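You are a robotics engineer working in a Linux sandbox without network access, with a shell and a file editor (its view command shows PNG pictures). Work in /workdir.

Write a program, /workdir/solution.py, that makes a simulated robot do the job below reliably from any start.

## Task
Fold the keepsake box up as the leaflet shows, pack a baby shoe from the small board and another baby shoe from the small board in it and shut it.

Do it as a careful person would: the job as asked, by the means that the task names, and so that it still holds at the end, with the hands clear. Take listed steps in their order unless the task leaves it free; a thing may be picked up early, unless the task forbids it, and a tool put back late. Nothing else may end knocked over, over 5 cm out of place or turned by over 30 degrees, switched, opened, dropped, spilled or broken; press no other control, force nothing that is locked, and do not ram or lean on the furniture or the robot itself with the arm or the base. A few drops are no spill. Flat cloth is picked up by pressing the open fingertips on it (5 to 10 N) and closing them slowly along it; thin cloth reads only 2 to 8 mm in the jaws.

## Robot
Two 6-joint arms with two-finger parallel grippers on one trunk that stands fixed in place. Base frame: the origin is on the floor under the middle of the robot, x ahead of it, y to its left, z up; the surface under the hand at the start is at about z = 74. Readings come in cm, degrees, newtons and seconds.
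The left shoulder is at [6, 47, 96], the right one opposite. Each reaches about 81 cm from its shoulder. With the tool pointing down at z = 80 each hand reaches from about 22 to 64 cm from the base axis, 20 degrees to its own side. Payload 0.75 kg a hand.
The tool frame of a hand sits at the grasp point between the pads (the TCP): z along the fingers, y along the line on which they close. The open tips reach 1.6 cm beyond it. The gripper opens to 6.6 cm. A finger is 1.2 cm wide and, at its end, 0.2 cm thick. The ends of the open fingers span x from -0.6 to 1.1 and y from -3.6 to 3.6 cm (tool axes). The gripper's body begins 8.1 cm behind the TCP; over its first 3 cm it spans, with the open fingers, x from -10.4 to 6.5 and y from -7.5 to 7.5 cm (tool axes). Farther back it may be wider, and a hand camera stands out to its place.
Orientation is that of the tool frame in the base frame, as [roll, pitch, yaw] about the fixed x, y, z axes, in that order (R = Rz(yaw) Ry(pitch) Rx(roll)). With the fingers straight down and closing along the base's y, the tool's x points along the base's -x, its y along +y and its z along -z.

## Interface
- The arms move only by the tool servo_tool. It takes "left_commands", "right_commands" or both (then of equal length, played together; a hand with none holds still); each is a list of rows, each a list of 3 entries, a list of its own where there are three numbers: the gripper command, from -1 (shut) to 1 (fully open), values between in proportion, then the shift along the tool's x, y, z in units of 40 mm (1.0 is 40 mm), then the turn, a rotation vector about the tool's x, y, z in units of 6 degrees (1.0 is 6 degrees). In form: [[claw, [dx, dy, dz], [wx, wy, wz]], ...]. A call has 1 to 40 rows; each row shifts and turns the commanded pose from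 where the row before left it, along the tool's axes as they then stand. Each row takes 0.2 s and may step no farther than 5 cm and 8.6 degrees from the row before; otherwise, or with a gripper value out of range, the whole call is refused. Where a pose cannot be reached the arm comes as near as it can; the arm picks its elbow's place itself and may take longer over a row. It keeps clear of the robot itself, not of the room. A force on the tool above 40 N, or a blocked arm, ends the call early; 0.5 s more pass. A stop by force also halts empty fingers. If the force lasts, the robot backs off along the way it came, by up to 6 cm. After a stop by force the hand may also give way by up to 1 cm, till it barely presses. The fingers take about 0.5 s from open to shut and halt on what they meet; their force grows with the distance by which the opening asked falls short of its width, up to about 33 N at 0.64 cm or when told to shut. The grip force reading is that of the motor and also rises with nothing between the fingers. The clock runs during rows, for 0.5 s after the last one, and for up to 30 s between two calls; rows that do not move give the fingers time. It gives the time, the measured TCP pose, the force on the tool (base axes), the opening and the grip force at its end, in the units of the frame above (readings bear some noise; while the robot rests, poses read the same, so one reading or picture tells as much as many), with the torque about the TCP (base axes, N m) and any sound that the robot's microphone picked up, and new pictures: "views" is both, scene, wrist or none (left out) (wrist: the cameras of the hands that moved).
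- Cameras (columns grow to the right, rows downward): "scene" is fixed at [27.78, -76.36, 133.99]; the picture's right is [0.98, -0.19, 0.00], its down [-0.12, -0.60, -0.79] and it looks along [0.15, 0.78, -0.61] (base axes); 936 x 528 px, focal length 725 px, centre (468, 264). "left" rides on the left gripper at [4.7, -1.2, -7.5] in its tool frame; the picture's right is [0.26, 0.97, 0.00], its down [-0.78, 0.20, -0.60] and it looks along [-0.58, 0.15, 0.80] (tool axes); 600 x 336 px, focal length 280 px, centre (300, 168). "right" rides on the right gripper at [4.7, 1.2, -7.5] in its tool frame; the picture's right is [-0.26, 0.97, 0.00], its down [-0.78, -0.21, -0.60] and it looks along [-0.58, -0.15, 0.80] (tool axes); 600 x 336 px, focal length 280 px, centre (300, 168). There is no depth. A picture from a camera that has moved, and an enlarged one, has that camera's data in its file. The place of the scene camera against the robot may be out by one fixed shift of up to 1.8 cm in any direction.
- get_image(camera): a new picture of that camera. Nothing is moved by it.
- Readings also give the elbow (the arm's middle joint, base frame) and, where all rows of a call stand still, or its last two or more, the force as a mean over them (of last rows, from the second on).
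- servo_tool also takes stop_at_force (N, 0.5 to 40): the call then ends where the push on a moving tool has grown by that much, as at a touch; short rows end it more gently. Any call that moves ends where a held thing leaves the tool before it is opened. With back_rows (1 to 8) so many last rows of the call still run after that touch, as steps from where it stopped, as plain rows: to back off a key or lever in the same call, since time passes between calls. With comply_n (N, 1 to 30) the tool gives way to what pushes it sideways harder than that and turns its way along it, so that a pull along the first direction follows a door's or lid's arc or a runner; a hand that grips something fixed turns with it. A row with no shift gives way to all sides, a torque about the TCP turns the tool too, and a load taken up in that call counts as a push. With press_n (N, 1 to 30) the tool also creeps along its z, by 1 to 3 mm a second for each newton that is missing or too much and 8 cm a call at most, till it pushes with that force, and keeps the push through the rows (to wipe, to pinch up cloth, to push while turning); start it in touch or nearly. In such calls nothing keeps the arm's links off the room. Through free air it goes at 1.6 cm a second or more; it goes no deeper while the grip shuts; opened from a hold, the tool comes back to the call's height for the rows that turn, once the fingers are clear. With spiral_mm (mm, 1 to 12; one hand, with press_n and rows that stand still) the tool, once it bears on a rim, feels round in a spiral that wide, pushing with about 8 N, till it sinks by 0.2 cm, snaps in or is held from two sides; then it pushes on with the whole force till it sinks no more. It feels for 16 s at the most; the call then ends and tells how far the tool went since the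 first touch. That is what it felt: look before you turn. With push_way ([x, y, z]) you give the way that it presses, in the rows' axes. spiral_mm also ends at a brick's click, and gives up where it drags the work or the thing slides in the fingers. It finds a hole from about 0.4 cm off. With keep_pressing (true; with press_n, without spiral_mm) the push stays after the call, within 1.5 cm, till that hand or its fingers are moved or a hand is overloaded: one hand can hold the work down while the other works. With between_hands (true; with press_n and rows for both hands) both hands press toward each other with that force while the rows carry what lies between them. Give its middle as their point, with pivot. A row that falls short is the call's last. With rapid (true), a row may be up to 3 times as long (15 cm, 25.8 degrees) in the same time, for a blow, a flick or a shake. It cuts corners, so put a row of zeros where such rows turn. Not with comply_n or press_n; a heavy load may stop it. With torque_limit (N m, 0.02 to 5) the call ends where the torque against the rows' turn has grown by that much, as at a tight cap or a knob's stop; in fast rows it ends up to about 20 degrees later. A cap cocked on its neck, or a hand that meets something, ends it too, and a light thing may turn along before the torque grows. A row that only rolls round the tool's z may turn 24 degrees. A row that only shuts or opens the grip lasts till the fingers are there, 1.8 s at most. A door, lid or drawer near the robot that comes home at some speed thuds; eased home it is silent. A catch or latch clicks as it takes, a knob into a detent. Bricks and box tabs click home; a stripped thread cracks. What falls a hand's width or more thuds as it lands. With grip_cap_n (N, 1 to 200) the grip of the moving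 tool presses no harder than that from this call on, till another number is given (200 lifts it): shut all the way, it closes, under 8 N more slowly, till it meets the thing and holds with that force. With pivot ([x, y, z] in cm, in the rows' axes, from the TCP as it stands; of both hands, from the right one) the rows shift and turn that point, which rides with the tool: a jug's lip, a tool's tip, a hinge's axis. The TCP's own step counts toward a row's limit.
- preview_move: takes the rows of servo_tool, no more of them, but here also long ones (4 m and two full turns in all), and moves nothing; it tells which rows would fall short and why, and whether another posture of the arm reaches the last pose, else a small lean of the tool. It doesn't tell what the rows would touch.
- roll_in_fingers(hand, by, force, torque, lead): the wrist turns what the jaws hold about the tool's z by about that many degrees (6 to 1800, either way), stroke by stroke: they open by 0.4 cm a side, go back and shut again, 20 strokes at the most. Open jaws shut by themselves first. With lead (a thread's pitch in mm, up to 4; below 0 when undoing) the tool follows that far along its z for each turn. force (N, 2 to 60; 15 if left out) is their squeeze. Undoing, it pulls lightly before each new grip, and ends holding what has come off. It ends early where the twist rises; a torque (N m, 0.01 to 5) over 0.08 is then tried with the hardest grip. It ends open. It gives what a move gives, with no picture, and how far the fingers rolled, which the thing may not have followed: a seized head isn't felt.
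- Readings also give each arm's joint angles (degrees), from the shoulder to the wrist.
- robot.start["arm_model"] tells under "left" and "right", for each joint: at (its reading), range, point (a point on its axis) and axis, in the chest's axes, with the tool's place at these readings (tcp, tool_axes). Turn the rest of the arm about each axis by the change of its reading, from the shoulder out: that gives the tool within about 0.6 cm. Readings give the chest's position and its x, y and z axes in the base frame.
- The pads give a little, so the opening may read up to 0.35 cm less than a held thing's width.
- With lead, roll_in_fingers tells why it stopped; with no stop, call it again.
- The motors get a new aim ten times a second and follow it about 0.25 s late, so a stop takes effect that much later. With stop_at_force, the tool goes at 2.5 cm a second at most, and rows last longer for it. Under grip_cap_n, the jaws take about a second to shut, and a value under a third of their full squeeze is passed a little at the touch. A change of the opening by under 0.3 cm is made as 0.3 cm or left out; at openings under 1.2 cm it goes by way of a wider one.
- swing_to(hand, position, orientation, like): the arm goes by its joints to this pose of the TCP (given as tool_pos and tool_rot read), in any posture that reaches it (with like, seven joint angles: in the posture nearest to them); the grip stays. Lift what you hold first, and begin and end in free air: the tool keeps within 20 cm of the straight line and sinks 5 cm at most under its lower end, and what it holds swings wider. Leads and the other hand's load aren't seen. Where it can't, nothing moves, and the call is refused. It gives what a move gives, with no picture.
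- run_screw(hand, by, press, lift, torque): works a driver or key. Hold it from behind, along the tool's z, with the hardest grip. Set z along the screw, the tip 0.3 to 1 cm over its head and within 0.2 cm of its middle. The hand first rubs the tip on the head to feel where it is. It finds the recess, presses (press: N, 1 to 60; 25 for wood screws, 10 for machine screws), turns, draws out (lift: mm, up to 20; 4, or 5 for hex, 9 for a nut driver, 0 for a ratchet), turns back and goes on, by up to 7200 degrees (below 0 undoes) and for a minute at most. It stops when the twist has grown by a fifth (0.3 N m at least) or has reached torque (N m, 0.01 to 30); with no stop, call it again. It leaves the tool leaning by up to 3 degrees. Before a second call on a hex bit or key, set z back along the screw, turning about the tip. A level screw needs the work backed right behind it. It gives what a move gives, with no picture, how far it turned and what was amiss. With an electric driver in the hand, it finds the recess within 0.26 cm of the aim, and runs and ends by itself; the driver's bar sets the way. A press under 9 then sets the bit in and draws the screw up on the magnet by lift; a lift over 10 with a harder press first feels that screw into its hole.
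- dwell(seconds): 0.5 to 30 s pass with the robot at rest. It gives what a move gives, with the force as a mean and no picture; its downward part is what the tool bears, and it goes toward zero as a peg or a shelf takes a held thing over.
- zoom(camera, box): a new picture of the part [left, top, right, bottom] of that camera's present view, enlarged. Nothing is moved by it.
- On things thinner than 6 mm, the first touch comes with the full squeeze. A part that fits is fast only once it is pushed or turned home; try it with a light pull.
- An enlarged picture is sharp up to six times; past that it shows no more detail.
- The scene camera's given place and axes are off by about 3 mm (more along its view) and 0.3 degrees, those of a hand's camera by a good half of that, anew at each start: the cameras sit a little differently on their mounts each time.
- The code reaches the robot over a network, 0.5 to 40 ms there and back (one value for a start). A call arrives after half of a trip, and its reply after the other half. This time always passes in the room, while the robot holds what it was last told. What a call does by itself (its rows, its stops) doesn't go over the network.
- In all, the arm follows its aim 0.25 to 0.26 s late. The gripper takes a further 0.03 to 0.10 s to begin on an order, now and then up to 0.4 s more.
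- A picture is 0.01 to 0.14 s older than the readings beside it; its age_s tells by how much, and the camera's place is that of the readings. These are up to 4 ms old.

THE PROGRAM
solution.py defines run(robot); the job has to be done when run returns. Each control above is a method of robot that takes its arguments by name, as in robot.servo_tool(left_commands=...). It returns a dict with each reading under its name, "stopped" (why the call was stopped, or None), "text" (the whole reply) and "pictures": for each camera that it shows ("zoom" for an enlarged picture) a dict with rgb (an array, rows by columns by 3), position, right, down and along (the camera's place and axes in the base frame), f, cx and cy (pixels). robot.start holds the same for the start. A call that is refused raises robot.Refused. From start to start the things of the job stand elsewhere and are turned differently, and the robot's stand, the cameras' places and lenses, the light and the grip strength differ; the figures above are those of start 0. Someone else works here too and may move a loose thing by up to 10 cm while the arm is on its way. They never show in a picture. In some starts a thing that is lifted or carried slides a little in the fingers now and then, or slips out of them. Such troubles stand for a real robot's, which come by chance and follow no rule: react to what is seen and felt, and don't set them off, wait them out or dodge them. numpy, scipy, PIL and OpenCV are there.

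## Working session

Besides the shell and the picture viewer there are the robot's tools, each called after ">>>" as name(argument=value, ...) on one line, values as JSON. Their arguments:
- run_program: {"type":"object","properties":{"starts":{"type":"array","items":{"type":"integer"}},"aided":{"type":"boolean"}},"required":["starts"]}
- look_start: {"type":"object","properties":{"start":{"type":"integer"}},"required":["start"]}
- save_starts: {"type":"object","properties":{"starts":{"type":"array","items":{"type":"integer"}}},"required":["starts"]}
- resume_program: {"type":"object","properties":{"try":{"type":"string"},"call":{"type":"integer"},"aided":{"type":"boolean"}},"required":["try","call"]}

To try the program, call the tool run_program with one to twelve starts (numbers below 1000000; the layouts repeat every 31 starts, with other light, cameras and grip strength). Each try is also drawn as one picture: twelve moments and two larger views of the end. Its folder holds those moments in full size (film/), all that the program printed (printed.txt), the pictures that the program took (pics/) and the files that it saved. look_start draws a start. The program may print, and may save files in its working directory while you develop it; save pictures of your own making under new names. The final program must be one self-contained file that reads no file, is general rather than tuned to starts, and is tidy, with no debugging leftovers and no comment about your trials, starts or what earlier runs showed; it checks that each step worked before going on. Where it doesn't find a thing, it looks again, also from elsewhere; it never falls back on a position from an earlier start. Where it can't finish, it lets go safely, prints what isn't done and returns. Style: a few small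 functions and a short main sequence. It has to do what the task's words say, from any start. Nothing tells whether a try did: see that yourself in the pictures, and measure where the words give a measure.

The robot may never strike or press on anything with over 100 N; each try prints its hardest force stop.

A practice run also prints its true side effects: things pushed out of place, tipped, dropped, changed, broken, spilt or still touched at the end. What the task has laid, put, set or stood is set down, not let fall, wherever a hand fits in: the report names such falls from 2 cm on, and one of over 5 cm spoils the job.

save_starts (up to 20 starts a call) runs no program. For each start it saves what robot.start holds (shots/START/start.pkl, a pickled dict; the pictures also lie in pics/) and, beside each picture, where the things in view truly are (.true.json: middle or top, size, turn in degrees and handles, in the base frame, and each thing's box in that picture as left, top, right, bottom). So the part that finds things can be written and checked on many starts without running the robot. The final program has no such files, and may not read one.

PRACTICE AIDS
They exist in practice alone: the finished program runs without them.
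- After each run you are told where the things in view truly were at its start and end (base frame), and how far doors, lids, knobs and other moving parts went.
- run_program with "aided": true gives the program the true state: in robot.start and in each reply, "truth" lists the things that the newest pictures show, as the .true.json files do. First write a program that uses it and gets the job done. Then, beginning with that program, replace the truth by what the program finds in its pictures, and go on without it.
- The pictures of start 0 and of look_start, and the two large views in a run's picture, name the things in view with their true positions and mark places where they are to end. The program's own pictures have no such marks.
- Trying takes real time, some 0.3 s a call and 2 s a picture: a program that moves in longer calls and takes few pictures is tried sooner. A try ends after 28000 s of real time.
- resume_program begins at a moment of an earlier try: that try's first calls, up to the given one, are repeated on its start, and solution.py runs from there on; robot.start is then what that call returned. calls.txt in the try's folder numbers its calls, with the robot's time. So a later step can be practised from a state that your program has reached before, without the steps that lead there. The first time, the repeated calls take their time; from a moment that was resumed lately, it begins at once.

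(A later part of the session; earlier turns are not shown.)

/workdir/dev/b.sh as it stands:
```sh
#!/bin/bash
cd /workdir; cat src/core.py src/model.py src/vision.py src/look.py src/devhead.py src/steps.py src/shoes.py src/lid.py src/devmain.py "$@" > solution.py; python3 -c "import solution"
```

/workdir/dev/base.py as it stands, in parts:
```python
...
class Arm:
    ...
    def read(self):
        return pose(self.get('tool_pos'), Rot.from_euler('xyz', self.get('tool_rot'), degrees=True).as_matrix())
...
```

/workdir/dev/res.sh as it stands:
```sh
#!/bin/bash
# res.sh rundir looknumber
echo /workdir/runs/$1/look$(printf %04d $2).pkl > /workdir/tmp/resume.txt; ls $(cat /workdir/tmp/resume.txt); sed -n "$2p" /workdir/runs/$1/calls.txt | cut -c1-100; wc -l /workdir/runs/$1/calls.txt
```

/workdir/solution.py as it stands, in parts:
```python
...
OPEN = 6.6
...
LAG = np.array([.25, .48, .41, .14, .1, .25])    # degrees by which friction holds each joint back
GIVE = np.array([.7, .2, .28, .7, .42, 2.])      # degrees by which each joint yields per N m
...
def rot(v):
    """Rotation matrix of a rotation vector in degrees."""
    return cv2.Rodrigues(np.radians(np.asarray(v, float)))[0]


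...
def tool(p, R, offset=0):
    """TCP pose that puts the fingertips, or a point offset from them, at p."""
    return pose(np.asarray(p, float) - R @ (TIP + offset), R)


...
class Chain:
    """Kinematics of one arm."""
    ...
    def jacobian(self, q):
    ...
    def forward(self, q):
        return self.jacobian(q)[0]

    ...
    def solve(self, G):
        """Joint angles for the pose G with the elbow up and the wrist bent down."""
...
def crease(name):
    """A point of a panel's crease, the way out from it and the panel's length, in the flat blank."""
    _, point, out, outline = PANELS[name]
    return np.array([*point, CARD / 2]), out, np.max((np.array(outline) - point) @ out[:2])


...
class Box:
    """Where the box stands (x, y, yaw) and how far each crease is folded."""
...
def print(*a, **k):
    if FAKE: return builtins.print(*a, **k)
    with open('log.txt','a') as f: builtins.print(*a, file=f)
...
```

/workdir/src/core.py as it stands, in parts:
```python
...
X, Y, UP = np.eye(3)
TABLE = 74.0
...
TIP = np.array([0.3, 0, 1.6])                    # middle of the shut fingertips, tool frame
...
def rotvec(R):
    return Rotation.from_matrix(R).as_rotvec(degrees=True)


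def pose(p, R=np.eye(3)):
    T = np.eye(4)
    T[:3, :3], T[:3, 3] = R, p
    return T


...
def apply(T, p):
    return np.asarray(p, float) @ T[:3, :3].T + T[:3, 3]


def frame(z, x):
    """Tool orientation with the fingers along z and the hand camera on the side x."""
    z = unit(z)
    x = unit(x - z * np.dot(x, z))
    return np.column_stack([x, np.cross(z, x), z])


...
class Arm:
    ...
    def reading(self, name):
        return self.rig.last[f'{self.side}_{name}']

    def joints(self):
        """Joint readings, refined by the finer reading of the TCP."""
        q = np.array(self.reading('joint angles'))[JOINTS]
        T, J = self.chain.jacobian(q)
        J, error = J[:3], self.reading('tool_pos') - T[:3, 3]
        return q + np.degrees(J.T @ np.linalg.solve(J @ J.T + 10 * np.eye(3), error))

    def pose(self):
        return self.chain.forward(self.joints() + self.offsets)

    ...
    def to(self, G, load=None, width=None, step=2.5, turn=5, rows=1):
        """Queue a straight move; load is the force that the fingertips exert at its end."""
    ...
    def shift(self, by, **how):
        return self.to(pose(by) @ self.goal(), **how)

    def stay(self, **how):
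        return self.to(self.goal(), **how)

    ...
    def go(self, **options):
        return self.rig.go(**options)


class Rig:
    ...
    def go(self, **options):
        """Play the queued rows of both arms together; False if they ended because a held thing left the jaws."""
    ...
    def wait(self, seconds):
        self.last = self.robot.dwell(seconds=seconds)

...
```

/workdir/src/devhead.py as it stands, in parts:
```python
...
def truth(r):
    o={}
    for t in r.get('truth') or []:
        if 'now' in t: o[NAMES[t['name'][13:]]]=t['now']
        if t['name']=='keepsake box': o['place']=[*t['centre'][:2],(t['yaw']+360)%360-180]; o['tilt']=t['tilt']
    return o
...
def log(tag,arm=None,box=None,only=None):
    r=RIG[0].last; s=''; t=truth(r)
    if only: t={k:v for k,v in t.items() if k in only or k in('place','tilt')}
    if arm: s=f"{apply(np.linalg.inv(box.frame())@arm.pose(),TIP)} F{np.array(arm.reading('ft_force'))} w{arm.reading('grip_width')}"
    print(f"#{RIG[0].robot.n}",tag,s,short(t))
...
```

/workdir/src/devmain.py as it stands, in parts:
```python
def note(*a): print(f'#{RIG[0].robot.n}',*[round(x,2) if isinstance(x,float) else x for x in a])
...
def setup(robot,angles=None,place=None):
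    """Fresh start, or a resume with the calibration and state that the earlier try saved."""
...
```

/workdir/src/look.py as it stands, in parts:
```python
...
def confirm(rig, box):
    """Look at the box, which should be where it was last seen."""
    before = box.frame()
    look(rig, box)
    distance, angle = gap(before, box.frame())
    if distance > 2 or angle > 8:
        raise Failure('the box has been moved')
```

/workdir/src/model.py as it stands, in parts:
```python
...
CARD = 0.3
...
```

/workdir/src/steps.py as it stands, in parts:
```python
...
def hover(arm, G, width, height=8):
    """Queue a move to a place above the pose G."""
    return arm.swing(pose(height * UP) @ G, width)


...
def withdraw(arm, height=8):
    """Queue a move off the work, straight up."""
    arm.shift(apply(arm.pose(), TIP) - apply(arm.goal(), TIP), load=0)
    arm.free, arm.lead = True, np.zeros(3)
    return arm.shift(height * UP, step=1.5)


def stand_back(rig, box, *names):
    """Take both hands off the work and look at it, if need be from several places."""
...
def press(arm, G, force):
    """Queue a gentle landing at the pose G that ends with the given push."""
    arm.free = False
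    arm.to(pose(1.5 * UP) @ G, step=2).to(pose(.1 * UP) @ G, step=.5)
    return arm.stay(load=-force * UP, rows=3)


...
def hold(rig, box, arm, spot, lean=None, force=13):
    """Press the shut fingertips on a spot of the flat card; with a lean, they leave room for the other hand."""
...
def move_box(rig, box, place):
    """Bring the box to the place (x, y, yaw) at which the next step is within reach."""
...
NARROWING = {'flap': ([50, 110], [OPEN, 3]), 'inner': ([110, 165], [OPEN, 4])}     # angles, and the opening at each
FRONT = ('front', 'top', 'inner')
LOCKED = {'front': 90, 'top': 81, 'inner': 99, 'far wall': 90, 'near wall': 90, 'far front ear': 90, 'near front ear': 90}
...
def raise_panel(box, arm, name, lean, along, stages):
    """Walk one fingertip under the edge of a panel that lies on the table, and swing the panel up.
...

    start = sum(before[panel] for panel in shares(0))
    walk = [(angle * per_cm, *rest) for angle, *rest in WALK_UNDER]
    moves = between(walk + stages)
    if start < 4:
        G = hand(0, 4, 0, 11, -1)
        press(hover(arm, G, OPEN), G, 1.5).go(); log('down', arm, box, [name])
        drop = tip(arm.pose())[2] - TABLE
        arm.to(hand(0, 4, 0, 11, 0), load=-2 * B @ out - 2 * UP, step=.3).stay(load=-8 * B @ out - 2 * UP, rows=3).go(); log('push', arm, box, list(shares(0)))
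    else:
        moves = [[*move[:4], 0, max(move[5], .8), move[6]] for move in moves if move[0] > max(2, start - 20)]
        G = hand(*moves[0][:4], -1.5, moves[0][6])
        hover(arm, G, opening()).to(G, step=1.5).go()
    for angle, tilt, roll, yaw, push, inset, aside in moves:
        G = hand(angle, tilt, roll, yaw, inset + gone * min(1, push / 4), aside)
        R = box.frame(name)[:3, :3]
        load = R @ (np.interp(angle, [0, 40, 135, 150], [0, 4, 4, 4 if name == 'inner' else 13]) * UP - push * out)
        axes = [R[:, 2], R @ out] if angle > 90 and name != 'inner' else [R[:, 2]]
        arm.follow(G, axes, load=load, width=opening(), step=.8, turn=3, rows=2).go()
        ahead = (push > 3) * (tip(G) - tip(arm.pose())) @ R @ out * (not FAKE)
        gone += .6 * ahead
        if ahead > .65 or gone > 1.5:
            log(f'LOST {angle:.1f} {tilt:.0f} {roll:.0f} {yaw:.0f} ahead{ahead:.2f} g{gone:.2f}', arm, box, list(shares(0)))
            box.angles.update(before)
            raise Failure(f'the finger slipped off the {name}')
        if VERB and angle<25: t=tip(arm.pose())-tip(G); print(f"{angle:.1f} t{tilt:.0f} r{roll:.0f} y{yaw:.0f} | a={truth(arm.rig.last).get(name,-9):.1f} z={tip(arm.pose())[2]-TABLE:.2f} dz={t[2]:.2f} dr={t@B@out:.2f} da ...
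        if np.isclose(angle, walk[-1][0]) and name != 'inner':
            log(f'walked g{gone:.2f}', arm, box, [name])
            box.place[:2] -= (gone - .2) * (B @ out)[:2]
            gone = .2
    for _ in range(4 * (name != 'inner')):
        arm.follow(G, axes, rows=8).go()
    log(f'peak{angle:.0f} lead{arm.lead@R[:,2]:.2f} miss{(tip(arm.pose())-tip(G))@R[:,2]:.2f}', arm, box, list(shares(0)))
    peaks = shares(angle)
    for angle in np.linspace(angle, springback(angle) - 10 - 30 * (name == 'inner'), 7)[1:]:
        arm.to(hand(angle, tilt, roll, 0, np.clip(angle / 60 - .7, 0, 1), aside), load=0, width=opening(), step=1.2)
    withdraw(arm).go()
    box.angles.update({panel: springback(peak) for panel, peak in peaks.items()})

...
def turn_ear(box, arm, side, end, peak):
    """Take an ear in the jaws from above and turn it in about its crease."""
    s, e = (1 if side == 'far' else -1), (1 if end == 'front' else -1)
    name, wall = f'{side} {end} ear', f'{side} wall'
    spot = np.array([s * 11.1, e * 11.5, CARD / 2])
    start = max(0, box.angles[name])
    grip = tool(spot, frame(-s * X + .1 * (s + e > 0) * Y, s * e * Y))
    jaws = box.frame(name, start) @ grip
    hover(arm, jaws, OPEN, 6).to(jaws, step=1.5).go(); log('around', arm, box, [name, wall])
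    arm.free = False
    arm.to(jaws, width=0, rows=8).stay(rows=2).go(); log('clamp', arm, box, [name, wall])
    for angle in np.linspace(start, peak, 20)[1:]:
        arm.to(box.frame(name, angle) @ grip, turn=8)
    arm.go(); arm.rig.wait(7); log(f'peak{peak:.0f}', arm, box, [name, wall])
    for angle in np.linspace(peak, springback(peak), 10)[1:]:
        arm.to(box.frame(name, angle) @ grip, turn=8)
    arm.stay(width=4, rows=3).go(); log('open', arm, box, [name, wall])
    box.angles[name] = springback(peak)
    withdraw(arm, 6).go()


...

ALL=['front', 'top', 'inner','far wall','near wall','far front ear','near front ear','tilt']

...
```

View /workdir/tmp/a.png

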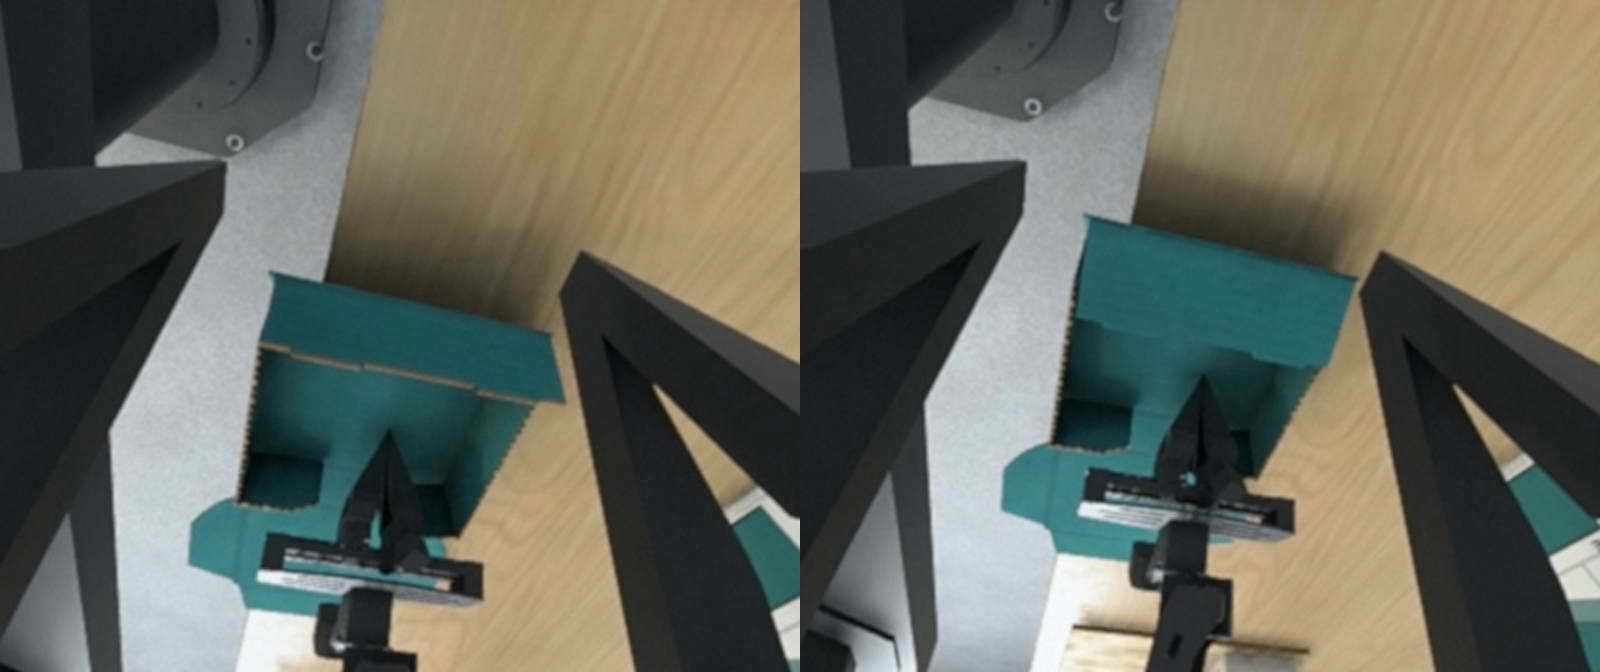

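```bash
cd /workdir; python3 - <<'E'
import re
s=open('src/steps.py').read()
s=s.replace("""    for angle in np.linspace(start, peak, 20)[1:]:
        arm.to(box.frame(name, angle) @ grip, turn=8)
    arm.go(); arm.rig.wait(7);""","""    for i, angle in enumerate(np.linspace(start, peak, 20)[1:]):
        G = box.frame(name, angle) @ grip
        arm.to(G, turn=8)
        if VERB and i % 2: arm.go(); log(f'ear{angle:.0f} miss{(apply(arm.pose(), TIP) - apply(G, TIP)) @ box.frame()[:3, :3]} rot{rotvec(arm.pose()[:3, :3] @ G[:3, :3].T)} q{arm.joints()}', arm, box, [name, wall])
    arm.go(); arm.rig.wait(7);""")
s=s.replace("ALL=['front', 'top', 'inner','far wall','near wall','far front ear','near front ear','tilt']","ALL=['front', 'top', 'inner','far wall','near wall','far front ear','near front ear','far back ear','tilt']")
s=s.replace("load=-2 * B @ out - 2 * UP, step=.3).stay(load=-8 * B @ out - 2 * UP, rows=3)","load=-2 * B @ out - DOWN * UP, step=.3).stay(load=-8 * B @ out - DOWN * UP, rows=3)")
s=s.replace("""            log(f'walked g{gone:.2f}', arm, box, [name])
""","""            log(f'walked g{gone:.2f}', arm, box, [name])
            if not stages:
                arm.shift(1.5 * B @ out, load=0, step=.5); withdraw(arm).go(); box.angles.update(before); return
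""")
s=s.replace("FRONT = (","DOWN = 2\nFRONT = (")
open('src/steps.py','w').write(s)
E
cat > src/e1.py <<'E'
def run(robot):
    global DOWN, VERB
    rig, box = setup(robot)
    left, right = rig.arms
    VERB = 1
    for DOWN in (5, 2, 8, 5, 3.5, 8):
        note('DOWN', DOWN)
        try:
            move_box(rig, box, [32.5, 5.4, 21])
            hold(rig, box, left, (0, -18), 33, force=16)
            confirm(rig, box)
            raise_panel(box, right, 'near wing', -Y, -.5, [])
        except Failure as e:
            note('TROUBLE', e)
        stand_back(rig, box)
E
dev/b.sh src/e1.py; dev/res.sh 068_start30 459
```

```text
/workdir/runs/068_start30/look0459.pkl
459 811.4 s get_image
594 /workdir/runs/068_start30/calls.txt
```

>>> resume_program(try="068_start30", call=459, aided=true)

```text
start 30: the program ran to its end; ended at 1059 s after 126 calls; force stops 0; side effects: none; picture: runs/069_start30/film.png
truly, at the start (base frame, cm): keepsake box middle [34.2, -1.2, 74.1], turned 143.0 degrees; baby shoe middle [32.8, 28.3, 76.2], turned -93.0 degrees; keepsake box inside top [34.1, -1.4, 74.3], turned 143.0 degrees; baby shoe middle [46.8, 28.1, 76.2], turned -88.0 degrees; small board middle [39.8, 28.3, 74.2], turned -91.0 degrees; keepsake box back wall middle [27.6, -10.0, 74.1], turned to -0.0 degrees (shut 90.0, open 0.0); keepsake box right side middle [25.4, 5.3, 74.1], turned to -0.0 degrees (shut 90.0, open 0.0); keepsake box right back ear middle [19.0, -3.3, 74.1], turned to 0.0 degrees (shut 90.0, open 0.0); keepsake box right front ear middle [31.9, 13.9, 74.1], turned to -0.0 degrees (shut 90.0, open 0.0); keepsake box left side middle [42.9, -7.8, 74.1], turned to -0.0 degrees (shut 90.0, open 0.0); keepsake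 box front wall middle [40.7, 7.5, 74.1], turned to -0.0 degrees (shut 90.0, open 0.0); keepsake box inner wall middle [44.4, 12.4, 74.1], turned to -0.0 degrees (shut 90.0, open 0.0); keepsake box left back ear middle [36.4, -16.4, 74.1], turned to 0.0 degrees (shut 90.0, open 0.0); keepsake box lid middle [21.4, -18.3, 74.1], turned to -0.0 degrees (shut 90.0, open 0.0); keepsake box wall top middle [42.6, 10.0, 74.1], turned to -0.0 degrees (shut 90.0, open 0.0); keepsake box left front ear middle [49.3, 0.8, 74.1], turned to -0.0 degrees (shut 90.0, open 0.0)
truly, at the end (base frame, cm): keepsake box middle [32.7, 6.0, 74.2], turned -155.0 degrees; baby shoe middle [32.8, 28.3, 76.2], turned -93.0 degrees; keepsake box inside top [32.8, 5.8, 74.3], turned -155.0 degrees; baby shoe middle [46.8, 28.1, 76.2], turned -88.0 degrees; keepsake box wall top middle [29.3, 13.1, 79.7], turned to 80.6 degrees (shut 90.0, open 0.0); keepsake box right lid wing middle [33.2, -17.8, 74.2], turned to 0.1 degrees (shut 90.0, open 0.0); small board middle [39.8, 28.3, 74.2], turned -91.0 degrees; keepsake box front wall middle [29.2, 13.4, 76.9], turned to 89.6 degrees (shut 90.0, open 0.0); keepsake box inner wall middle [29.5, 12.7, 77.0], turned to 98.5 degrees (shut 90.0, open 0.0); keepsake box lid flap middle [46.2, -22.2, 74.2], turned to 0.5 degrees (shut 90.0, open 0.0); keepsake box lid middle [41.9, -13.3, 74.1], turned to 0.0 degrees (shut 90.0, open 0.0); keepsake box left side middle [40.1, 9.5, 76.9], turned to 89.9 degrees (shut 90.0, open 0.0); keepsake box right back ear middle [31.4, -3.4, 76.9], turned to 88.7 degrees (shut 90.0, open 0.0); keepsake box left lid wing middle [48.7, -10.4, 76.2], turned to 99.3 degrees (shut 90.0, open 0.0); keepsake box back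 wall middle [37.4, -3.9, 74.2], turned to -0.0 degrees (shut 90.0, open 0.0); keepsake box right side middle [25.3, 2.5, 76.9], turned to 89.5 degrees (shut 90.0, open 0.0)
truly, parts that move: keepsake box back wall turns from 90 (shut) to 0 (open) degrees: -0 at the start, -1.7 to 0.5 on the way, -0 at the end; keepsake box right side turns from 90 (shut) to 0 (open) degrees: -0 at the start, -0 to 153.1 on the way, 89.5 at the end; keepsake box right back ear turns from 90 (shut) to 0 (open) degrees: 0 at the start, -50.8 to 151.5 on the way, 88.7 at the end; keepsake box right front ear turns from 90 (shut) to 0 (open) degrees: -0 at the start, -50.9 to 150.9 on the way, 89.6 at the end; keepsake box left side turns from 90 (shut) to 0 (open) degrees: -0 at the start, -0 to 156.2 on the way, 89.9 at the end; keepsake box front wall turns from 90 (shut) to 0 (open) degrees: -0 at the start, -1.4 to 90.6 on the way, 89.6 at the end; keepsake box inner wall turns from 90 (shut) to 0 (open) degrees: -0 at the start, -0 to 109.8 on the way, 98.5 at the end; keepsake box left back ear turns from 90 (shut) to 0 (open) degrees: 0 at the start, -62.9 to 150.9 on the way, 88.2 at the end
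```

```bash
cd /workdir; grep -v look runs/069_start30/log.txt | cut -c1-150 | awk '/DOWN/{n=0} {n++} n<11 || /LOST|walked/'
```

```text
#459 DOWN 5
#467 down [-10.3 -23.3   0.4] F[-0.3 -1.4 10.7] w6.56  [32.3, 5.8, 22.0]
#468 push [ -9.3 -23.3   0.6] F[-8.4 -4.5 -0.3] w6.6  [32.3, 5.8, 22.0]
0.7 t4 r0 y11 | a=1.5 z=0.43 dz=0.20 dr=0.03 da=0.41 g=-0.02 lead=-0.13 rot[-0.4  0.1  0.2] F[-8.8 -4.6 -0.3]
0.8 t4 r5 y11 | a=0.1 z=0.25 dz=0.00 dr=-0.10 da=0.18 g=0.05 lead=-0.13 rot[-0.5 -0.   0.3] F[-5.3  0.2 -1.2]
1.0 t4 r10 y11 | a=0.9 z=0.19 dz=-0.07 dr=-0.09 da=0.18 g=0.10 lead=-0.09 rot[-0.3 -0.2  0.5] F[-4.5 -1.  -2.4]
1.1 t4 r14 y11 | a=1.1 z=0.24 dz=-0.03 dr=-0.04 da=0.12 g=0.13 lead=-0.06 rot[-0.3  0.2  0.5] F[-5.  -0.5 -1.7]
#473 LOST 1.2 4 19 11 ahead1.42 g0.98 [ -7.7 -23.5   1.2] F[ 1.7  1.8 -0.8] w6.56  [32.3, 5.8, 22.0]
#473 TROUBLE the finger slipped off the near wing
#478 DOWN 2
#486 down [-10.2 -22.9   0.4] F[-0.8 -2.2 11. ] w6.56  [32.4, 5.8, 22.0]
#487 push [ -9.2 -22.8   0.6] F[-8.  -5.1 -0.7] w6.6  [32.4, 5.8, 22.0]
0.7 t4 r0 y11 | a=1.1 z=0.39 dz=0.15 dr=-0.10 da=0.01 g=0.06 lead=-0.10 rot[-0.1  0.1  0.5] F[-7.5 -4.7 -1.6]
0.8 t4 r5 y11 | a=0.1 z=0.20 dz=-0.05 dr=-0.14 da=-0.02 g=0.14 lead=-0.05 rot[-0.5  0.2  0.5] F[-4.9 -2.6 -0.4]
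1.0 t4 r10 y11 | a=1.5 z=0.21 dz=-0.04 dr=-0.08 da=-0.02 g=0.19 lead=-0.01 rot[-0.2  0.3  0.8] F[-5.7 -2.4  1.7]
1.1 t4 r14 y11 | a=2.6 z=0.23 dz=-0.04 dr=-0.06 da=-0.05 g=0.22 lead=0.03 rot[-0.3  0.3  0.7] F[-3.6 -1.6 -2.4]
1.2 t4 r19 y11 | a=-0.0 z=0.34 dz=0.06 dr=-0.17 da=-0.40 g=0.33 lead=-0.02 rot[ 0.  -0.   0.8] F[-6.7 -1.7  2.3]
#493 LOST 1.4 4 24 11 ahead1.41 g1.17 [ -7.5 -23.1   1.2] F[0.3 0.6 1.2] w6.56  [32.5, 5.9, 23.0]
#493 TROUBLE the finger slipped off the near wing
#498 DOWN 8
#506 down [-10.2 -22.8   0.4] F[-0.7 -2.1 14.3] w6.56  [32.5, 5.9, 23.0]
#507 push [ -9.3 -22.9   0.5] F[-8.1 -4.8  0.1] w6.6  [32.5, 5.9, 23.0]
0.7 t4 r0 y11 | a=1.1 z=0.37 dz=0.13 dr=-0.09 da=0.05 g=0.05 lead=-0.09 rot[-0.1 -0.   0.5] F[-8.1 -5.3 -0.3]
0.8 t4 r5 y11 | a=0.2 z=0.21 dz=-0.04 dr=-0.21 da=-0.01 g=0.18 lead=-0.07 rot[-0.2 -0.1  0.5] F[-5.1 -2.4  2. ]
1.0 t4 r10 y11 | a=1.4 z=0.20 dz=-0.05 dr=-0.10 da=-0.01 g=0.24 lead=-0.02 rot[-0.   0.3  0.2] F[-5.6 -2.1  1.1]
1.1 t4 r14 y11 | a=2.5 z=0.23 dz=-0.03 dr=-0.03 da=-0.10 g=0.26 lead=0.02 rot[-0.2  0.3  0.7] F[-5.  -0.8 -1.7]
1.2 t4 r19 y11 | a=-0.0 z=0.31 dz=0.04 dr=-0.19 da=-0.39 g=0.37 lead=-0.01 rot[0.3 0.  0.5] F[-5.  -1.1  2. ]
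#513 LOST 1.4 4 24 11 ahead1.31 g1.16 [ -7.5 -23.1   1.1] F[0.1 1.2 1.1] w6.56  [32.6, 6.0, 23.0]
#513 TROUBLE the finger slipped off the near wing
#518 DOWN 5
#526 down [-10.2 -22.7   0.4] F[ 0.7 -0.4  4.6] w6.52  [32.6, 5.9, 23.0]
#527 push [ -9.3 -22.8   0.6] F[-9.1 -3.8  1.5] w6.6  [32.6, 5.9, 23.0]
0.7 t4 r0 y11 | a=1.0 z=0.42 dz=0.16 dr=-0.02 da=-0.07 g=0.01 lead=-0.10 rot[-0.1  0.3  0.4] F[-8.6 -5.1 -1.7]
0.8 t4 r5 y11 | a=1.1 z=0.33 dz=0.06 dr=-0.06 da=-0.37 g=0.05 lead=-0.14 rot[-0.2  0.2  0.9] F[-5.1 -1.  -3. ]
1.0 t4 r10 y11 | a=1.1 z=0.30 dz=0.02 dr=-0.02 da=-0.43 g=0.06 lead=-0.14 rot[0.1 0.4 0.9] F[-4.7 -1.  -1.1]
#531 LOST 1.1 4 14 11 ahead0.87 g0.58 [ -8.3 -22.8   1.1] F[ 0.3  0.2 -2.1] w6.56  [32.6, 5.9, 23.0]
#531 TROUBLE the finger slipped off the near wing
#536 DOWN 3.5
#544 down [-10.5 -22.9   0.4] F[-1.  -2.5 12.9] w6.56  [32.6, 5.8, 23.0]
#545 push [ -9.3 -22.9   0.6] F[-8.4 -4.1  0.5] w6.6  [32.6, 5.8, 24.0]
0.7 t4 r0 y11 | a=0.4 z=0.41 dz=0.19 dr=-0.05 da=0.07 g=0.03 lead=-0.13 rot[-0.2  0.1  0.4] F[-5.8 -3.3 -0.8]
0.8 t4 r5 y11 | a=0.1 z=0.20 dz=-0.03 dr=-0.17 da=-0.21 g=0.13 lead=-0.10 rot[0.1 0.2 0.4] F[-3.3  0.   0.2]
1.0 t4 r10 y11 | a=1.2 z=0.21 dz=-0.03 dr=-0.11 da=-0.19 g=0.20 lead=-0.08 rot[-0.2 -0.   0.3] F[-4.  -1.   1.8]
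1.1 t4 r14 y11 | a=1.8 z=0.23 dz=-0.02 dr=-0.05 da=-0.20 g=0.23 lead=-0.05 rot[-0.3  0.2  0.4] F[-5.1 -1.6 -0.6]
1.2 t4 r19 y11 | a=-0.0 z=0.33 dz=0.07 dr=-0.13 da=-0.30 g=0.31 lead=-0.10 rot[0.2 0.2 0.5] F[-6.3 -1.8  3.4]
1.4 t4 r24 y11 | a=0.0 z=0.20 dz=-0.07 dr=-0.01 da=-0.23 g=0.32 lead=-0.04 rot[0.1 0.4 0.5] F[-5.7 -2.9  5.1]
1.4 t7 r24 y1 | a=0.2 z=0.23 dz=-0.03 dr=-0.01 da=-0.14 g=0.32 lead=0.01 rot[ 0.   0.8 -0.2] F[-8.1 -2.4  2.6]
#561 LOST 1.4 12 14 11 ahead1.07 g1.01 [ -7.9 -23.2   1.7] F[ 1.8  1.8 -1.5] w6.56  [32.6, 5.8, 25.0]
#566 DOWN 8
#574 down [-10.1 -22.8   0.4] F[-1.  -0.9  8.2] w6.54  [32.6, 5.8, 25.0]
#575 push [ -9.2 -22.8   0.6] F[-8.  -4.5 -0.1] w6.6  [32.6, 5.8, 25.0]
0.7 t4 r0 y11 | a=1.1 z=0.41 dz=0.18 dr=-0.11 da=-0.00 g=0.06 lead=-0.13 rot[-0.2 -0.   0.5] F[-8.1 -4.  -1.3]
0.8 t4 r5 y11 | a=0.1 z=0.24 dz=0.01 dr=-0.26 da=-0.14 g=0.22 lead=-0.15 rot[-0.2 -0.3  0.2] F[-4.7 -1.5 -0.2]
1.0 t4 r10 y11 | a=0.8 z=0.21 dz=-0.04 dr=-0.24 da=-0.18 g=0.36 lead=-0.12 rot[-0.1 -0.1  0.2] F[-5.7 -0.3 -1.1]
1.1 t4 r14 y11 | a=-0.0 z=0.34 dz=0.09 dr=-0.23 da=-0.34 g=0.50 lead=-0.19 rot[-0.1  0.   0.2] F[-4.8 -0.6  2.8]
#580 LOST 1.2 4 19 11 ahead1.38 g1.33 [ -7.4 -23.1   1.1] F[ 0.3  0.3 -0.5] w6.56  [32.7, 5.9, 25.0]
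#580 TROUBLE the finger slipped off the near wing
```

```bash
cd /workdir; grep -n 'DOWN' solution.py; sed -n '8,12p' runs/069_start30/calls.txt | cut -c1-300; sed -n '466,470p' runs/069_start30/calls.txt | cut -c1-400; wc -l runs/069_start30/calls.txt
```

```text
816:DOWN = 2
868:        arm.to(hand(0, 4, 0, 11, 0), load=-2 * B @ out - DOWN * UP, step=.3).stay(load=-8 * B @ out - DOWN * UP, rows=3).go(); log('push', arm, box, list(shares(0)))
1365:    global DOWN, VERB
1369:    for DOWN in (5, 2, 8, 5, 3.5, 8):
1370:        note('DOWN', DOWN)
8 7.6 s get_image
9 11.4 s servo_tool
10 12.4 s dwell
11 12.4 s get_image
12 12.4 s get_image
466 824.1 s get_image
467 832.6 s servo_tool
468 834.6 s servo_tool
469 835.5 s servo_tool
470 836.4 s servo_tool
585 runs/069_start30/calls.txt
```

```bash
cd /workdir; cat > tmp/q1.py <<'E'
import sys; sys.path.insert(0,'.')
from solution import *
D=pickle.load(open('runs/069_start30/look0466.pkl','rb'))
ch=Chain(D['start'],'right')
box=Box(D['got'][0]); B=box.frame()[:3,:3]
for name,lean,pl in (('near wing',-Y,[32.5,5.4,21]),('far wing',-Y,[33,7,0]),('flap',X,[32,6.5,8])):
  box.place=np.array(pl,float); B=box.frame()[:3,:3]
  point,out,span=crease(name)
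  R=B@rot(11*np.cross(lean,out))@rot(4*np.cross(UP,out))@frame(-UP,-lean)
  p=apply(box.frame(),point+span*out)
  outer=frame(-UP,-lean).T@out/2
  G=tool(p,R,OPEN*outer); q,m=ch.solve(G); T,J=ch.jacobian(q)
  print(name,q,m)
  for load in (-2*UP,-8*UP,-8*B@out,-8*B@out-2*UP,-8*B@out-8*UP):
    bend=GIVE*(J.T@np.r_[load,np.cross(T[:3,:3]@TIP,load)])/100
    print(load,np.round(bend,2).tolist(),np.round((apply(ch.forward(q+bend),TIP)-apply(T,TIP))@B,2).tolist())
  for j in range(6): print(j,np.round((apply(ch.forward(q+np.eye(6)[j]*(LAG+[0,.008*q[1],0,0,0,0])),TIP)-apply(T,TIP))@B,2).tolist())
E
python3 tmp/q1.py
```

```text
(no output)
```

```bash
cd /workdir; sed -i 's/^from solution import \*/from solution import *\nfrom builtins import print/' tmp/q1.py; python3 tmp/q1.py; rm -f log.txt
```

```text
near wing [ 47.1  26.7 117.2  -4.4  33.  130.6] 4.3878432371968756e-05
[-0. -0. -2.] [0.0, 0.15, 0.11, 0.01, 0.01, -0.0] [-0.13, -0.06, -0.14]
[-0. -0. -8.] [0.0, 0.61, 0.43, 0.02, 0.04, -0.0] [-0.53, -0.26, -0.54]
[7.5 2.9 0. ] [-0.9, -0.31, -0.92, -0.31, -0.63, 0.04] [1.25, -0.12, 0.54]
[ 7.5  2.9 -2. ] [-0.9, -0.16, -0.81, -0.31, -0.62, 0.04] [1.12, -0.18, 0.4]
[ 7.5  2.9 -8. ] [-0.9, 0.3, -0.49, -0.29, -0.58, 0.04] [0.72, -0.37, -0.01]
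0 [-0.07, 0.15, 0.0]
1 [-0.24, -0.12, -0.46]
2 [-0.29, -0.14, -0.14]
3 [-0.01, 0.02, -0.0]
4 [-0.03, -0.02, -0.0]
5 [0.0, -0.0, 0.0]
far wing [ 39.1  42.7  84.5   2.3  56.4 116.7] 0.000680569835473932
[-0. -0. -2.] [0.0, 0.19, 0.13, -0.01, -0.01, 0.0] [-0.12, -0.1, -0.21]
[-0. -0. -8.] [0.0, 0.76, 0.51, -0.04, -0.04, 0.0] [-0.48, -0.41, -0.82]
[-8.  0.  0.] [1.72, 0.27, 0.69, 0.6, 0.57, -0.04] [-1.66, 0.7, -0.46]
[-8.  0. -2.] [1.72, 0.46, 0.82, 0.59, 0.56, -0.04] [-1.78, 0.6, -0.67]
[-8.  0. -8.] [1.72, 1.03, 1.2, 0.56, 0.53, -0.04] [-2.13, 0.27, -1.27]
0 [-0.13, 0.16, 0.0]
1 [-0.24, -0.2, -0.68]
2 [-0.22, -0.18, -0.16]
3 [-0.03, 0.03, 0.0]
4 [-0.03, -0.02, 0.0]
5 [0.0, 0.0, -0.0]
flap [ 35.4  28.6 113.3   5.4  35.8  34.1] 0.0002561600030989393
[-0. -0. -2.] [0.0, 0.16, 0.11, -0.01, 0.01, -0.0] [-0.13, -0.07, -0.14]
[-0. -0. -8.] [0.0, 0.62, 0.43, -0.05, 0.02, -0.0] [-0.52, -0.28, -0.56]
[-1.1  7.9  0. ] [1.89, -0.16, -0.47, 0.66, -0.28, 0.04] [-0.24, 1.49, 0.28]
[-1.1  7.9 -2. ] [1.89, -0.0, -0.36, 0.65, -0.28, 0.04] [-0.37, 1.42, 0.14]
[-1.1  7.9 -8. ] [1.89, 0.46, -0.03, 0.61, -0.26, 0.04] [-0.74, 1.2, -0.29]
0 [-0.08, 0.15, 0.0]
1 [-0.24, -0.12, -0.48]
2 [-0.29, -0.15, -0.14]
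3 [-0.01, 0.03, 0.0]
4 [-0.03, -0.01, -0.0]
5 [0.0, 0.0, 0.0]
```

```bash
cd /workdir; cat > src/e1.py <<'E'
def run(robot):
    rig, box = setup(robot)
    left, arm = rig.arms
    hold(rig, box, left, (0, -18), 33, force=16)
    confirm(rig, box)
    name, lean = 'near wing', -Y
    point, out, span = crease(name)
    B = box.frame()[:3, :3]
    upright = frame(-UP, -lean); outer = upright.T @ out / 2
    def tip(T): return apply(T, TIP + OPEN * outer) - abs(T[2, 0]) / 2 * UP
    def hand(inset, drop=0):
        p = apply(box.frame(), point + span * out - .5 * lean - CARD / 2 * UP - inset * out) + drop * UP
        R = B @ rot(11 * np.cross(lean, out)) @ rot(4 * np.cross(UP, out)) @ upright
        return pose(p - tip(pose(0, R)), R)
    def show(tag):
        lag = LAG + [0, .008 * arm.aim[1], 0, 0, 0, 0]
        print(tag, np.round(apply(np.linalg.inv(box.frame()), tip(arm.pose())), 2).tolist(), 'cmd-q', np.round(arm.aim + arm.bend + lag * arm.way - arm.joints(), 2).tolist(), 'way', arm.way, 'F', np.array(arm.reading('ft_force')) @ B, truth(rig.last).get(name))
    for down in (2, 8):
        G = hand(-1)
        press(hover(arm, G, OPEN), G, 1.5).go(); show('down')
        drop = tip(arm.pose())[2] - TABLE
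        arm.to(hand(0, drop), load=-2 * B @ out - down * UP, step=.3).go(); show(f'slide {down}')
        for push in (4, 6, 8):
            arm.stay(load=-push * B @ out - down * UP, rows=2).go(); show(f'push {push} {down}')
        for d in (5, 8, 11, 8, 5, 2, 0):
            arm.stay(load=-8 * B @ out - d * UP, rows=2).go(); show(f'push 8 {d}')
        arm.shift(1.5 * B @ out, load=0, step=.5); withdraw(arm).go()
E
dev/b.sh src/e1.py
```

```text
(no output)
```

>>> resume_program(try="068_start30", call=459, aided=true)

```text
start 30: the program ran to its end; ended at 862 s after 33 calls; force stops 0; side effects: keepsake lid is still touched; picture: runs/070_start30/film.png
truly, at the start (base frame, cm): keepsake box middle [34.2, -1.2, 74.1], turned 143.0 degrees; baby shoe middle [32.8, 28.3, 76.2], turned -93.0 degrees; keepsake box inside top [34.1, -1.4, 74.3], turned 143.0 degrees; baby shoe middle [46.8, 28.1, 76.2], turned -88.0 degrees; small board middle [39.8, 28.3, 74.2], turned -91.0 degrees; keepsake box back wall middle [27.6, -10.0, 74.1], turned to -0.0 degrees (shut 90.0, open 0.0); keepsake box right side middle [25.4, 5.3, 74.1], turned to -0.0 degrees (shut 90.0, open 0.0); keepsake box right back ear middle [19.0, -3.3, 74.1], turned to 0.0 degrees (shut 90.0, open 0.0); keepsake box right front ear middle [31.9, 13.9, 74.1], turned to -0.0 degrees (shut 90.0, open 0.0); keepsake box left side middle [42.9, -7.8, 74.1], turned to -0.0 degrees (shut 90.0, open 0.0); keepsake box front wall middle [40.7, 7.5, 74.1], turned to -0.0 degrees (shut 90.0, open 0.0); keepsake box inner wall middle [44.4, 12.4, 74.1], turned to -0.0 degrees (shut 90.0, open 0.0); keepsake box left back ear middle [36.4, -16.4, 74.1], turned to 0.0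 degrees (shut 90.0, open 0.0); keepsake box lid middle [21.4, -18.3, 74.1], turned to -0.0 degrees (shut 90.0, open 0.0); keepsake box wall top middle [42.6, 10.0, 74.1], turned to -0.0 degrees (shut 90.0, open 0.0); keepsake box left front ear middle [49.3, 0.8, 74.1], turned to -0.0 degrees (shut 90.0, open 0.0)
truly, at the end (base frame, cm): keepsake box middle [32.3, 5.8, 74.2], turned -157.0 degrees; keepsake box inside top [32.3, 5.7, 74.3], turned -157.0 degrees; baby shoe middle [46.8, 28.1, 76.2], turned -88.0 degrees; keepsake box lid middle [40.5, -13.8, 74.1], turned to 0.1 degrees (shut 90.0, open 0.0); keepsake box back wall middle [36.5, -4.2, 74.1], turned to -0.1 degrees (shut 90.0, open 0.0); keepsake box left lid wing middle [47.4, -11.3, 76.2], turned to 99.3 degrees (shut 90.0, open 0.0); keepsake box right lid wing middle [31.6, -17.9, 74.2], turned to 1.5 degrees (shut 90.0, open 0.0); keepsake box right back ear middle [30.5, -3.4, 76.9], turned to 88.8 degrees (shut 90.0, open 0.0); keepsake box lid flap middle [44.3, -23.0, 74.2], turned to 0.3 degrees (shut 90.0, open 0.0); keepsake box left side middle [39.8, 9.0, 76.9], turned to 90.0 degrees (shut 90.0, open 0.0); keepsake box right side middle [24.7, 2.7, 76.9], turned to 89.6 degrees (shut 90.0, open 0.0); keepsake box inner wall middle [29.4, 12.7, 77.0], turned to 98.6 degrees (shut 90.0, open 0.0); keepsake box leaflet middle [65.1, -9.2, 87.3], turned -82.0 degrees; small board middle [39.8, 28.3, 74.2], turned -91.0 degrees
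truly, parts that move: keepsake box back wall turns from 90 (shut) to 0 (open) degrees: -0 at the start, -0.1 to -0 on the way, -0.1 at the end; keepsake box right side turns from 90 (shut) to 0 (open) degrees: -0 at the start, -0 to 89.6 on the way, 89.6 at the end; keepsake box right back ear turns from 90 (shut) to 0 (open) degrees: 0 at the start, 0 to 88.8 on the way, 88.8 at the end; keepsake box right front ear turns from 90 (shut) to 0 (open) degrees: -0 at the start, -0 to -0 on the way, -0 at the end; keepsake box left side turns from 90 (shut) to 0 (open) degrees: -0 at the start, -0 to 90 on the way, 90 at the end; keepsake box front wall turns from 90 (shut) to 0 (open) degrees: -0 at the start, -0 to 89.6 on the way, 89.6 at the end; keepsake box inner wall turns from 90 (shut) to 0 (open) degrees: -0 at the start, -0 to 98.6 on the way, 98.6 at the end; keepsake box left back ear turns from 90 (shut) to 0 (open) degrees: 0 at the start, 0 to 88.3 on the way, 88.3 at the end
```

```bash
cd /workdir; cat runs/070_start30/log.txt | cut -c1-200
```

```text
#463 look approach [36, 170] [32.3  5.7 21. ] moved [ 0.1  0.1 -0. ] err [ 0.1 -0.2 -1. ]
#466 look run [177] [32.4  5.7 21. ] moved [0.1 0.1 0.1] err [ 0.1 -0.2 -1. ]
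down [-13.59, -22.64, 0.17] cmd-q [0.39, 1.15, 0.03, 0.73, -0.25, -0.1] way [ 1.   1.   1.  -0.9 -0.9  1. ] F [-0.9 -1.4  9.7] 0.2
slide 2 [-13.52, -22.67, 0.18] cmd-q [-0.85, 1.26, -1.59, 0.35, -1.28, -0.24] way [-1.  1. -1.  1.  1. -1.] F [-14.4  -3.8  15.6] 0.2
push 4 2 [-12.51, -22.57, 0.33] cmd-q [-0.42, 0.17, -0.99, -0.04, -0.74, 0.32] way [-1.  -0.3 -1.  -0.4 -1.  -0.8] F [-7.3 -0.8  1.1] 0.7
push 6 2 [-12.49, -22.58, 0.34] cmd-q [-0.64, -0.42, -1.16, -0.21, -0.97, 0.47] way [-1.  -1.  -1.  -1.  -1.  -0.6] F [-8.  -0.4 -1.4] 0.7
push 8 2 [-12.39, -22.63, 0.36] cmd-q [-0.89, -0.42, -1.43, 0.21, -0.96, 0.13] way [-1.  -1.  -1.  -1.  -1.  -0.4] F [-7.8  0.2 -0.9] 0.7
push 8 5 [-12.42, -22.62, 0.2] cmd-q [-0.78, 0.94, -0.44, -0.16, -0.72, 0.32] way [-1.   1.   1.  -0.9 -0.7 -0.5] F [-5.7  0.3  8.3] 0.0
push 8 8 [-12.42, -22.62, 0.19] cmd-q [-0.78, 1.15, -0.28, -0.16, -0.67, 0.32] way [-1.   1.   1.  -0.7 -0.4 -0.5] F [-6.3 -0.7 12.9] 0.0
push 8 11 [-12.42, -22.61, 0.19] cmd-q [-0.78, 1.38, -0.11, -0.1, -0.63, 0.21] way [-1.   1.   1.  -0.6 -0.2 -0.5] F [-5.6  0.8 18.5] 0.0
push 8 8 [-12.4, -22.64, 0.2] cmd-q [-0.78, -0.26, -1.06, 0.04, -0.74, -0.08] way [-1.  -1.  -1.  -0.7 -0.4 -0.5] F [-8.  -0.1  2.6] 0.1
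push 8 5 [-12.37, -22.63, 0.22] cmd-q [-0.77, -0.46, -1.22, 0.01, -0.75, -0.08] way [-1.  -1.  -1.  -0.9 -0.7 -0.5] F [-7.6  0.  -1.2] 0.2
push 8 2 [-12.34, -22.65, 0.22] cmd-q [-0.7, -0.73, -1.29, -0.19, -0.84, 0.53] way [-1.  -1.  -1.  -1.  -1.  -0.4] F [-7.2 -0.3  0.1] 0.5
push 8 0 [-12.27, -22.7, 0.25] cmd-q [-0.69, -0.84, -1.38, 0.2, -0.85, 0.03] way [-1.  -1.  -1.  -1.  -1.  -0.4] F [-7.1 -0.7 -1.8] 0.6
down [-13.37, -22.14, 0.18] cmd-q [-0.05, 0.85, 0.69, 0.52, -0.27, -0.6] way [ 1.   1.   1.  -0.9 -0.9  1. ] F [ 0.4 -0.4  8.2] 1.5
slide 8 [-13.34, -22.21, 0.17] cmd-q [-1.24, 1.38, -0.63, 0.04, -1.25, -0.25] way [-1.  1. -1.  1.  1. -1.] F [-12.9  -3.6  20.8] 1.5
push 4 8 [-13.32, -22.22, 0.18] cmd-q [-1.36, 0.35, -0.73, -0.53, -1.78, 0.11] way [-1.  -0.3 -1.  -0.4 -1.  -0.8] F [-11.6  -2.2  13.4] 1.5
push 6 8 [-12.25, -22.18, 0.31] cmd-q [-0.9, -0.3, -0.28, -0.5, -0.75, 0.27] way [-1.  -1.  -1.  -1.  -1.  -0.6] F [-4.1  0.3 -0.7] 1.6
push 8 8 [-12.23, -22.2, 0.31] cmd-q [-1.14, -0.38, -0.5, -0.39, -0.91, -0.08] way [-1.  -1.  -1.  -1.  -1.  -0.4] F [-9.1 -0.3 -0.7] 1.6
push 8 5 [-12.22, -22.21, 0.33] cmd-q [-1.16, -0.6, -0.63, -0.3, -1.01, -0.07] way [-1.  -1.  -1.  -1.  -1.  -0.4] F [-7.9 -0.8 -1. ] 1.7
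push 8 8 [-12.25, -22.19, 0.18] cmd-q [-1.12, 0.82, 0.33, -0.46, -0.77, -0.08] way [-1.   1.   1.  -0.9 -0.7 -0.4] F [-6.2  0.1 14. ] 0.0
push 8 11 [-12.25, -22.19, 0.18] cmd-q [-1.12, 1.05, 0.5, -0.43, -0.72, -0.08] way [-1.   1.   1.  -0.7 -0.4 -0.5] F [-4.7  0.9 15.7] -0.0
push 8 8 [-12.24, -22.22, 0.2] cmd-q [-1.09, -0.55, -0.49, -0.45, -0.78, 0.12] way [-1.  -1.  -1.  -0.9 -0.7 -0.4] F [-7.3  0.1 -1.7] 0.1
push 8 5 [-12.22, -22.23, 0.22] cmd-q [-1.07, -0.78, -0.58, -0.48, -0.94, 0.13] way [-1.  -1.  -1.  -1.  -1.  -0.4] F [-7.1 -0.2 -1.7] 0.4
push 8 2 [-12.19, -22.23, 0.28] cmd-q [-1.06, -0.99, -0.63, -0.48, -1.16, 0.14] way [-1.  -1.  -1.  -1.  -1.  -0.4] F [-8.  -1.9 -1.4] 0.9
push 8 0 [-12.16, -22.25, 0.28] cmd-q [-1.07, -1.13, -0.73, -0.32, -1.14, 0.14] way [-1.  -1.  -1.  -1.  -1.  -0.4] F [-8.3 -0.9 -2.1] 1.0
```

```bash
cd /workdir; python3 - <<'E'
s=open('src/steps.py').read()
s=s.replace("load=-2 * B @ out - DOWN * UP, step=.3).stay(load=-8 * B @ out - DOWN * UP, rows=3).go();","load=-2 * B @ out - 2 * UP, step=.3).stay(load=-8 * B @ out - 2 * UP, rows=3)\n        arm.stay(load=-8 * B @ out - 8 * UP, rows=4).go();")
s=s.replace("* UP - push * out)","* UP - push * PUSH * out)")
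s=s.replace("DOWN = 2","PUSH = 1")
open('src/steps.py','w').write(s)
E
cat > src/e1.py <<'E'
def run(robot):
    global PUSH, VERB
    rig, box = setup(robot)
    left, right = rig.arms
    VERB = 1
    for PUSH in (1, 1.3, 1, 1.3, 1.6, 1, 1.3, 1.6):
        note('PUSH', PUSH)
        try:
            move_box(rig, box, [32.5, 5.4, 21])
            hold(rig, box, left, (0, -18), 33, force=16)
            confirm(rig, box)
            raise_panel(box, right, 'near wing', -Y, -.5, [])
        except Failure as e:
            note('TROUBLE', e)
        stand_back(rig, box)
E
dev/b.sh src/e1.py
```

```text
(no output)
```

>>> resume_program(try="068_start30", call=459, aided=true)

```text
start 30: the program ran to its end; ended at 1302 s after 270 calls; force stops 0; side effects: none; picture: runs/071_start30/film.png
truly, at the start (base frame, cm): keepsake box middle [34.2, -1.2, 74.1], turned 143.0 degrees; baby shoe middle [32.8, 28.3, 76.2], turned -93.0 degrees; keepsake box inside top [34.1, -1.4, 74.3], turned 143.0 degrees; baby shoe middle [46.8, 28.1, 76.2], turned -88.0 degrees; small board middle [39.8, 28.3, 74.2], turned -91.0 degrees; keepsake box back wall middle [27.6, -10.0, 74.1], turned to -0.0 degrees (shut 90.0, open 0.0); keepsake box right side middle [25.4, 5.3, 74.1], turned to -0.0 degrees (shut 90.0, open 0.0); keepsake box right back ear middle [19.0, -3.3, 74.1], turned to 0.0 degrees (shut 90.0, open 0.0); keepsake box right front ear middle [31.9, 13.9, 74.1], turned to -0.0 degrees (shut 90.0, open 0.0); keepsake box left side middle [42.9, -7.8, 74.1], turned to -0.0 degrees (shut 90.0, open 0.0); keepsake box front wall middle [40.7, 7.5, 74.1], turned to -0.0 degrees (shut 90.0, open 0.0); keepsake box inner wall middle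 [44.4, 12.4, 74.1], turned to -0.0 degrees (shut 90.0, open 0.0); keepsake box left back ear middle [36.4, -16.4, 74.1], turned to 0.0 degrees (shut 90.0, open 0.0); keepsake box lid middle [21.4, -18.3, 74.1], turned to -0.0 degrees (shut 90.0, open 0.0); keepsake box wall top middle [42.6, 10.0, 74.1], turned to -0.0 degrees (shut 90.0, open 0.0); keepsake box left front ear middle [49.3, 0.8, 74.1], turned to -0.0 degrees (shut 90.0, open 0.0)
truly, at the end (base frame, cm): keepsake box middle [32.8, 6.3, 74.2], turned -155.0 degrees; baby shoe middle [32.8, 28.3, 76.2], turned -93.0 degrees; keepsake box inside top [32.9, 6.1, 74.3], turned -155.0 degrees; baby shoe middle [46.8, 28.1, 76.2], turned -88.0 degrees; keepsake box wall top middle [29.5, 13.4, 79.7], turned to 80.7 degrees (shut 90.0, open 0.0); keepsake box right lid wing middle [33.2, -17.5, 74.2], turned to 0.7 degrees (shut 90.0, open 0.0); small board middle [39.8, 28.3, 74.2], turned -91.0 degrees; keepsake box front wall middle [29.4, 13.7, 76.9], turned to 89.6 degrees (shut 90.0, open 0.0); keepsake box inner wall middle [29.7, 13.0, 77.0], turned to 98.4 degrees (shut 90.0, open 0.0); keepsake box lid flap middle [46.1, -22.0, 74.2], turned to 0.3 degrees (shut 90.0, open 0.0); keepsake box lid middle [41.9, -13.0, 74.1], turned to 0.0 degrees (shut 90.0, open 0.0); keepsake box left side middle [40.2, 9.7, 76.9], turned to 89.8 degrees (shut 90.0, open 0.0); keepsake box right back ear middle [31.5, -3.1, 76.9], turned to 88.6 degrees (shut 90.0, open 0.0); keepsake box left lid wing middle [48.7, -10.2, 76.3], turned to 99.1 degrees (shut 90.0, open 0.0); keepsake box right side middle [25.4, 2.8, 76.9], turned to 89.5 degrees (shut 90.0, open 0.0); keepsake box back wall middle [37.5, -3.6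, 74.2], turned to -0.0 degrees (shut 90.0, open 0.0)
truly, parts that move: keepsake box back wall turns from 90 (shut) to 0 (open) degrees: -0 at the start, -0.2 to -0 on the way, -0 at the end; keepsake box right side turns from 90 (shut) to 0 (open) degrees: -0 at the start, -0 to 89.6 on the way, 89.5 at the end; keepsake box right back ear turns from 90 (shut) to 0 (open) degrees: 0 at the start, 0 to 88.8 on the way, 88.6 at the end; keepsake box right front ear turns from 90 (shut) to 0 (open) degrees: -0 at the start, -0 to -0 on the way, -0 at the end; keepsake box left side turns from 90 (shut) to 0 (open) degrees: -0 at the start, -0 to 90 on the way, 89.8 at the end; keepsake box front wall turns from 90 (shut) to 0 (open) degrees: -0 at the start, -0 to 89.6 on the way, 89.6 at the end; keepsake box inner wall turns from 90 (shut) to 0 (open) degrees: -0 at the start, -0 to 98.6 on the way, 98.4 at the end; keepsake box left back ear turns from 90 (shut) to 0 (open) degrees: 0 at the start, 0 to 88.3 on the way, 88.1 at the end
```

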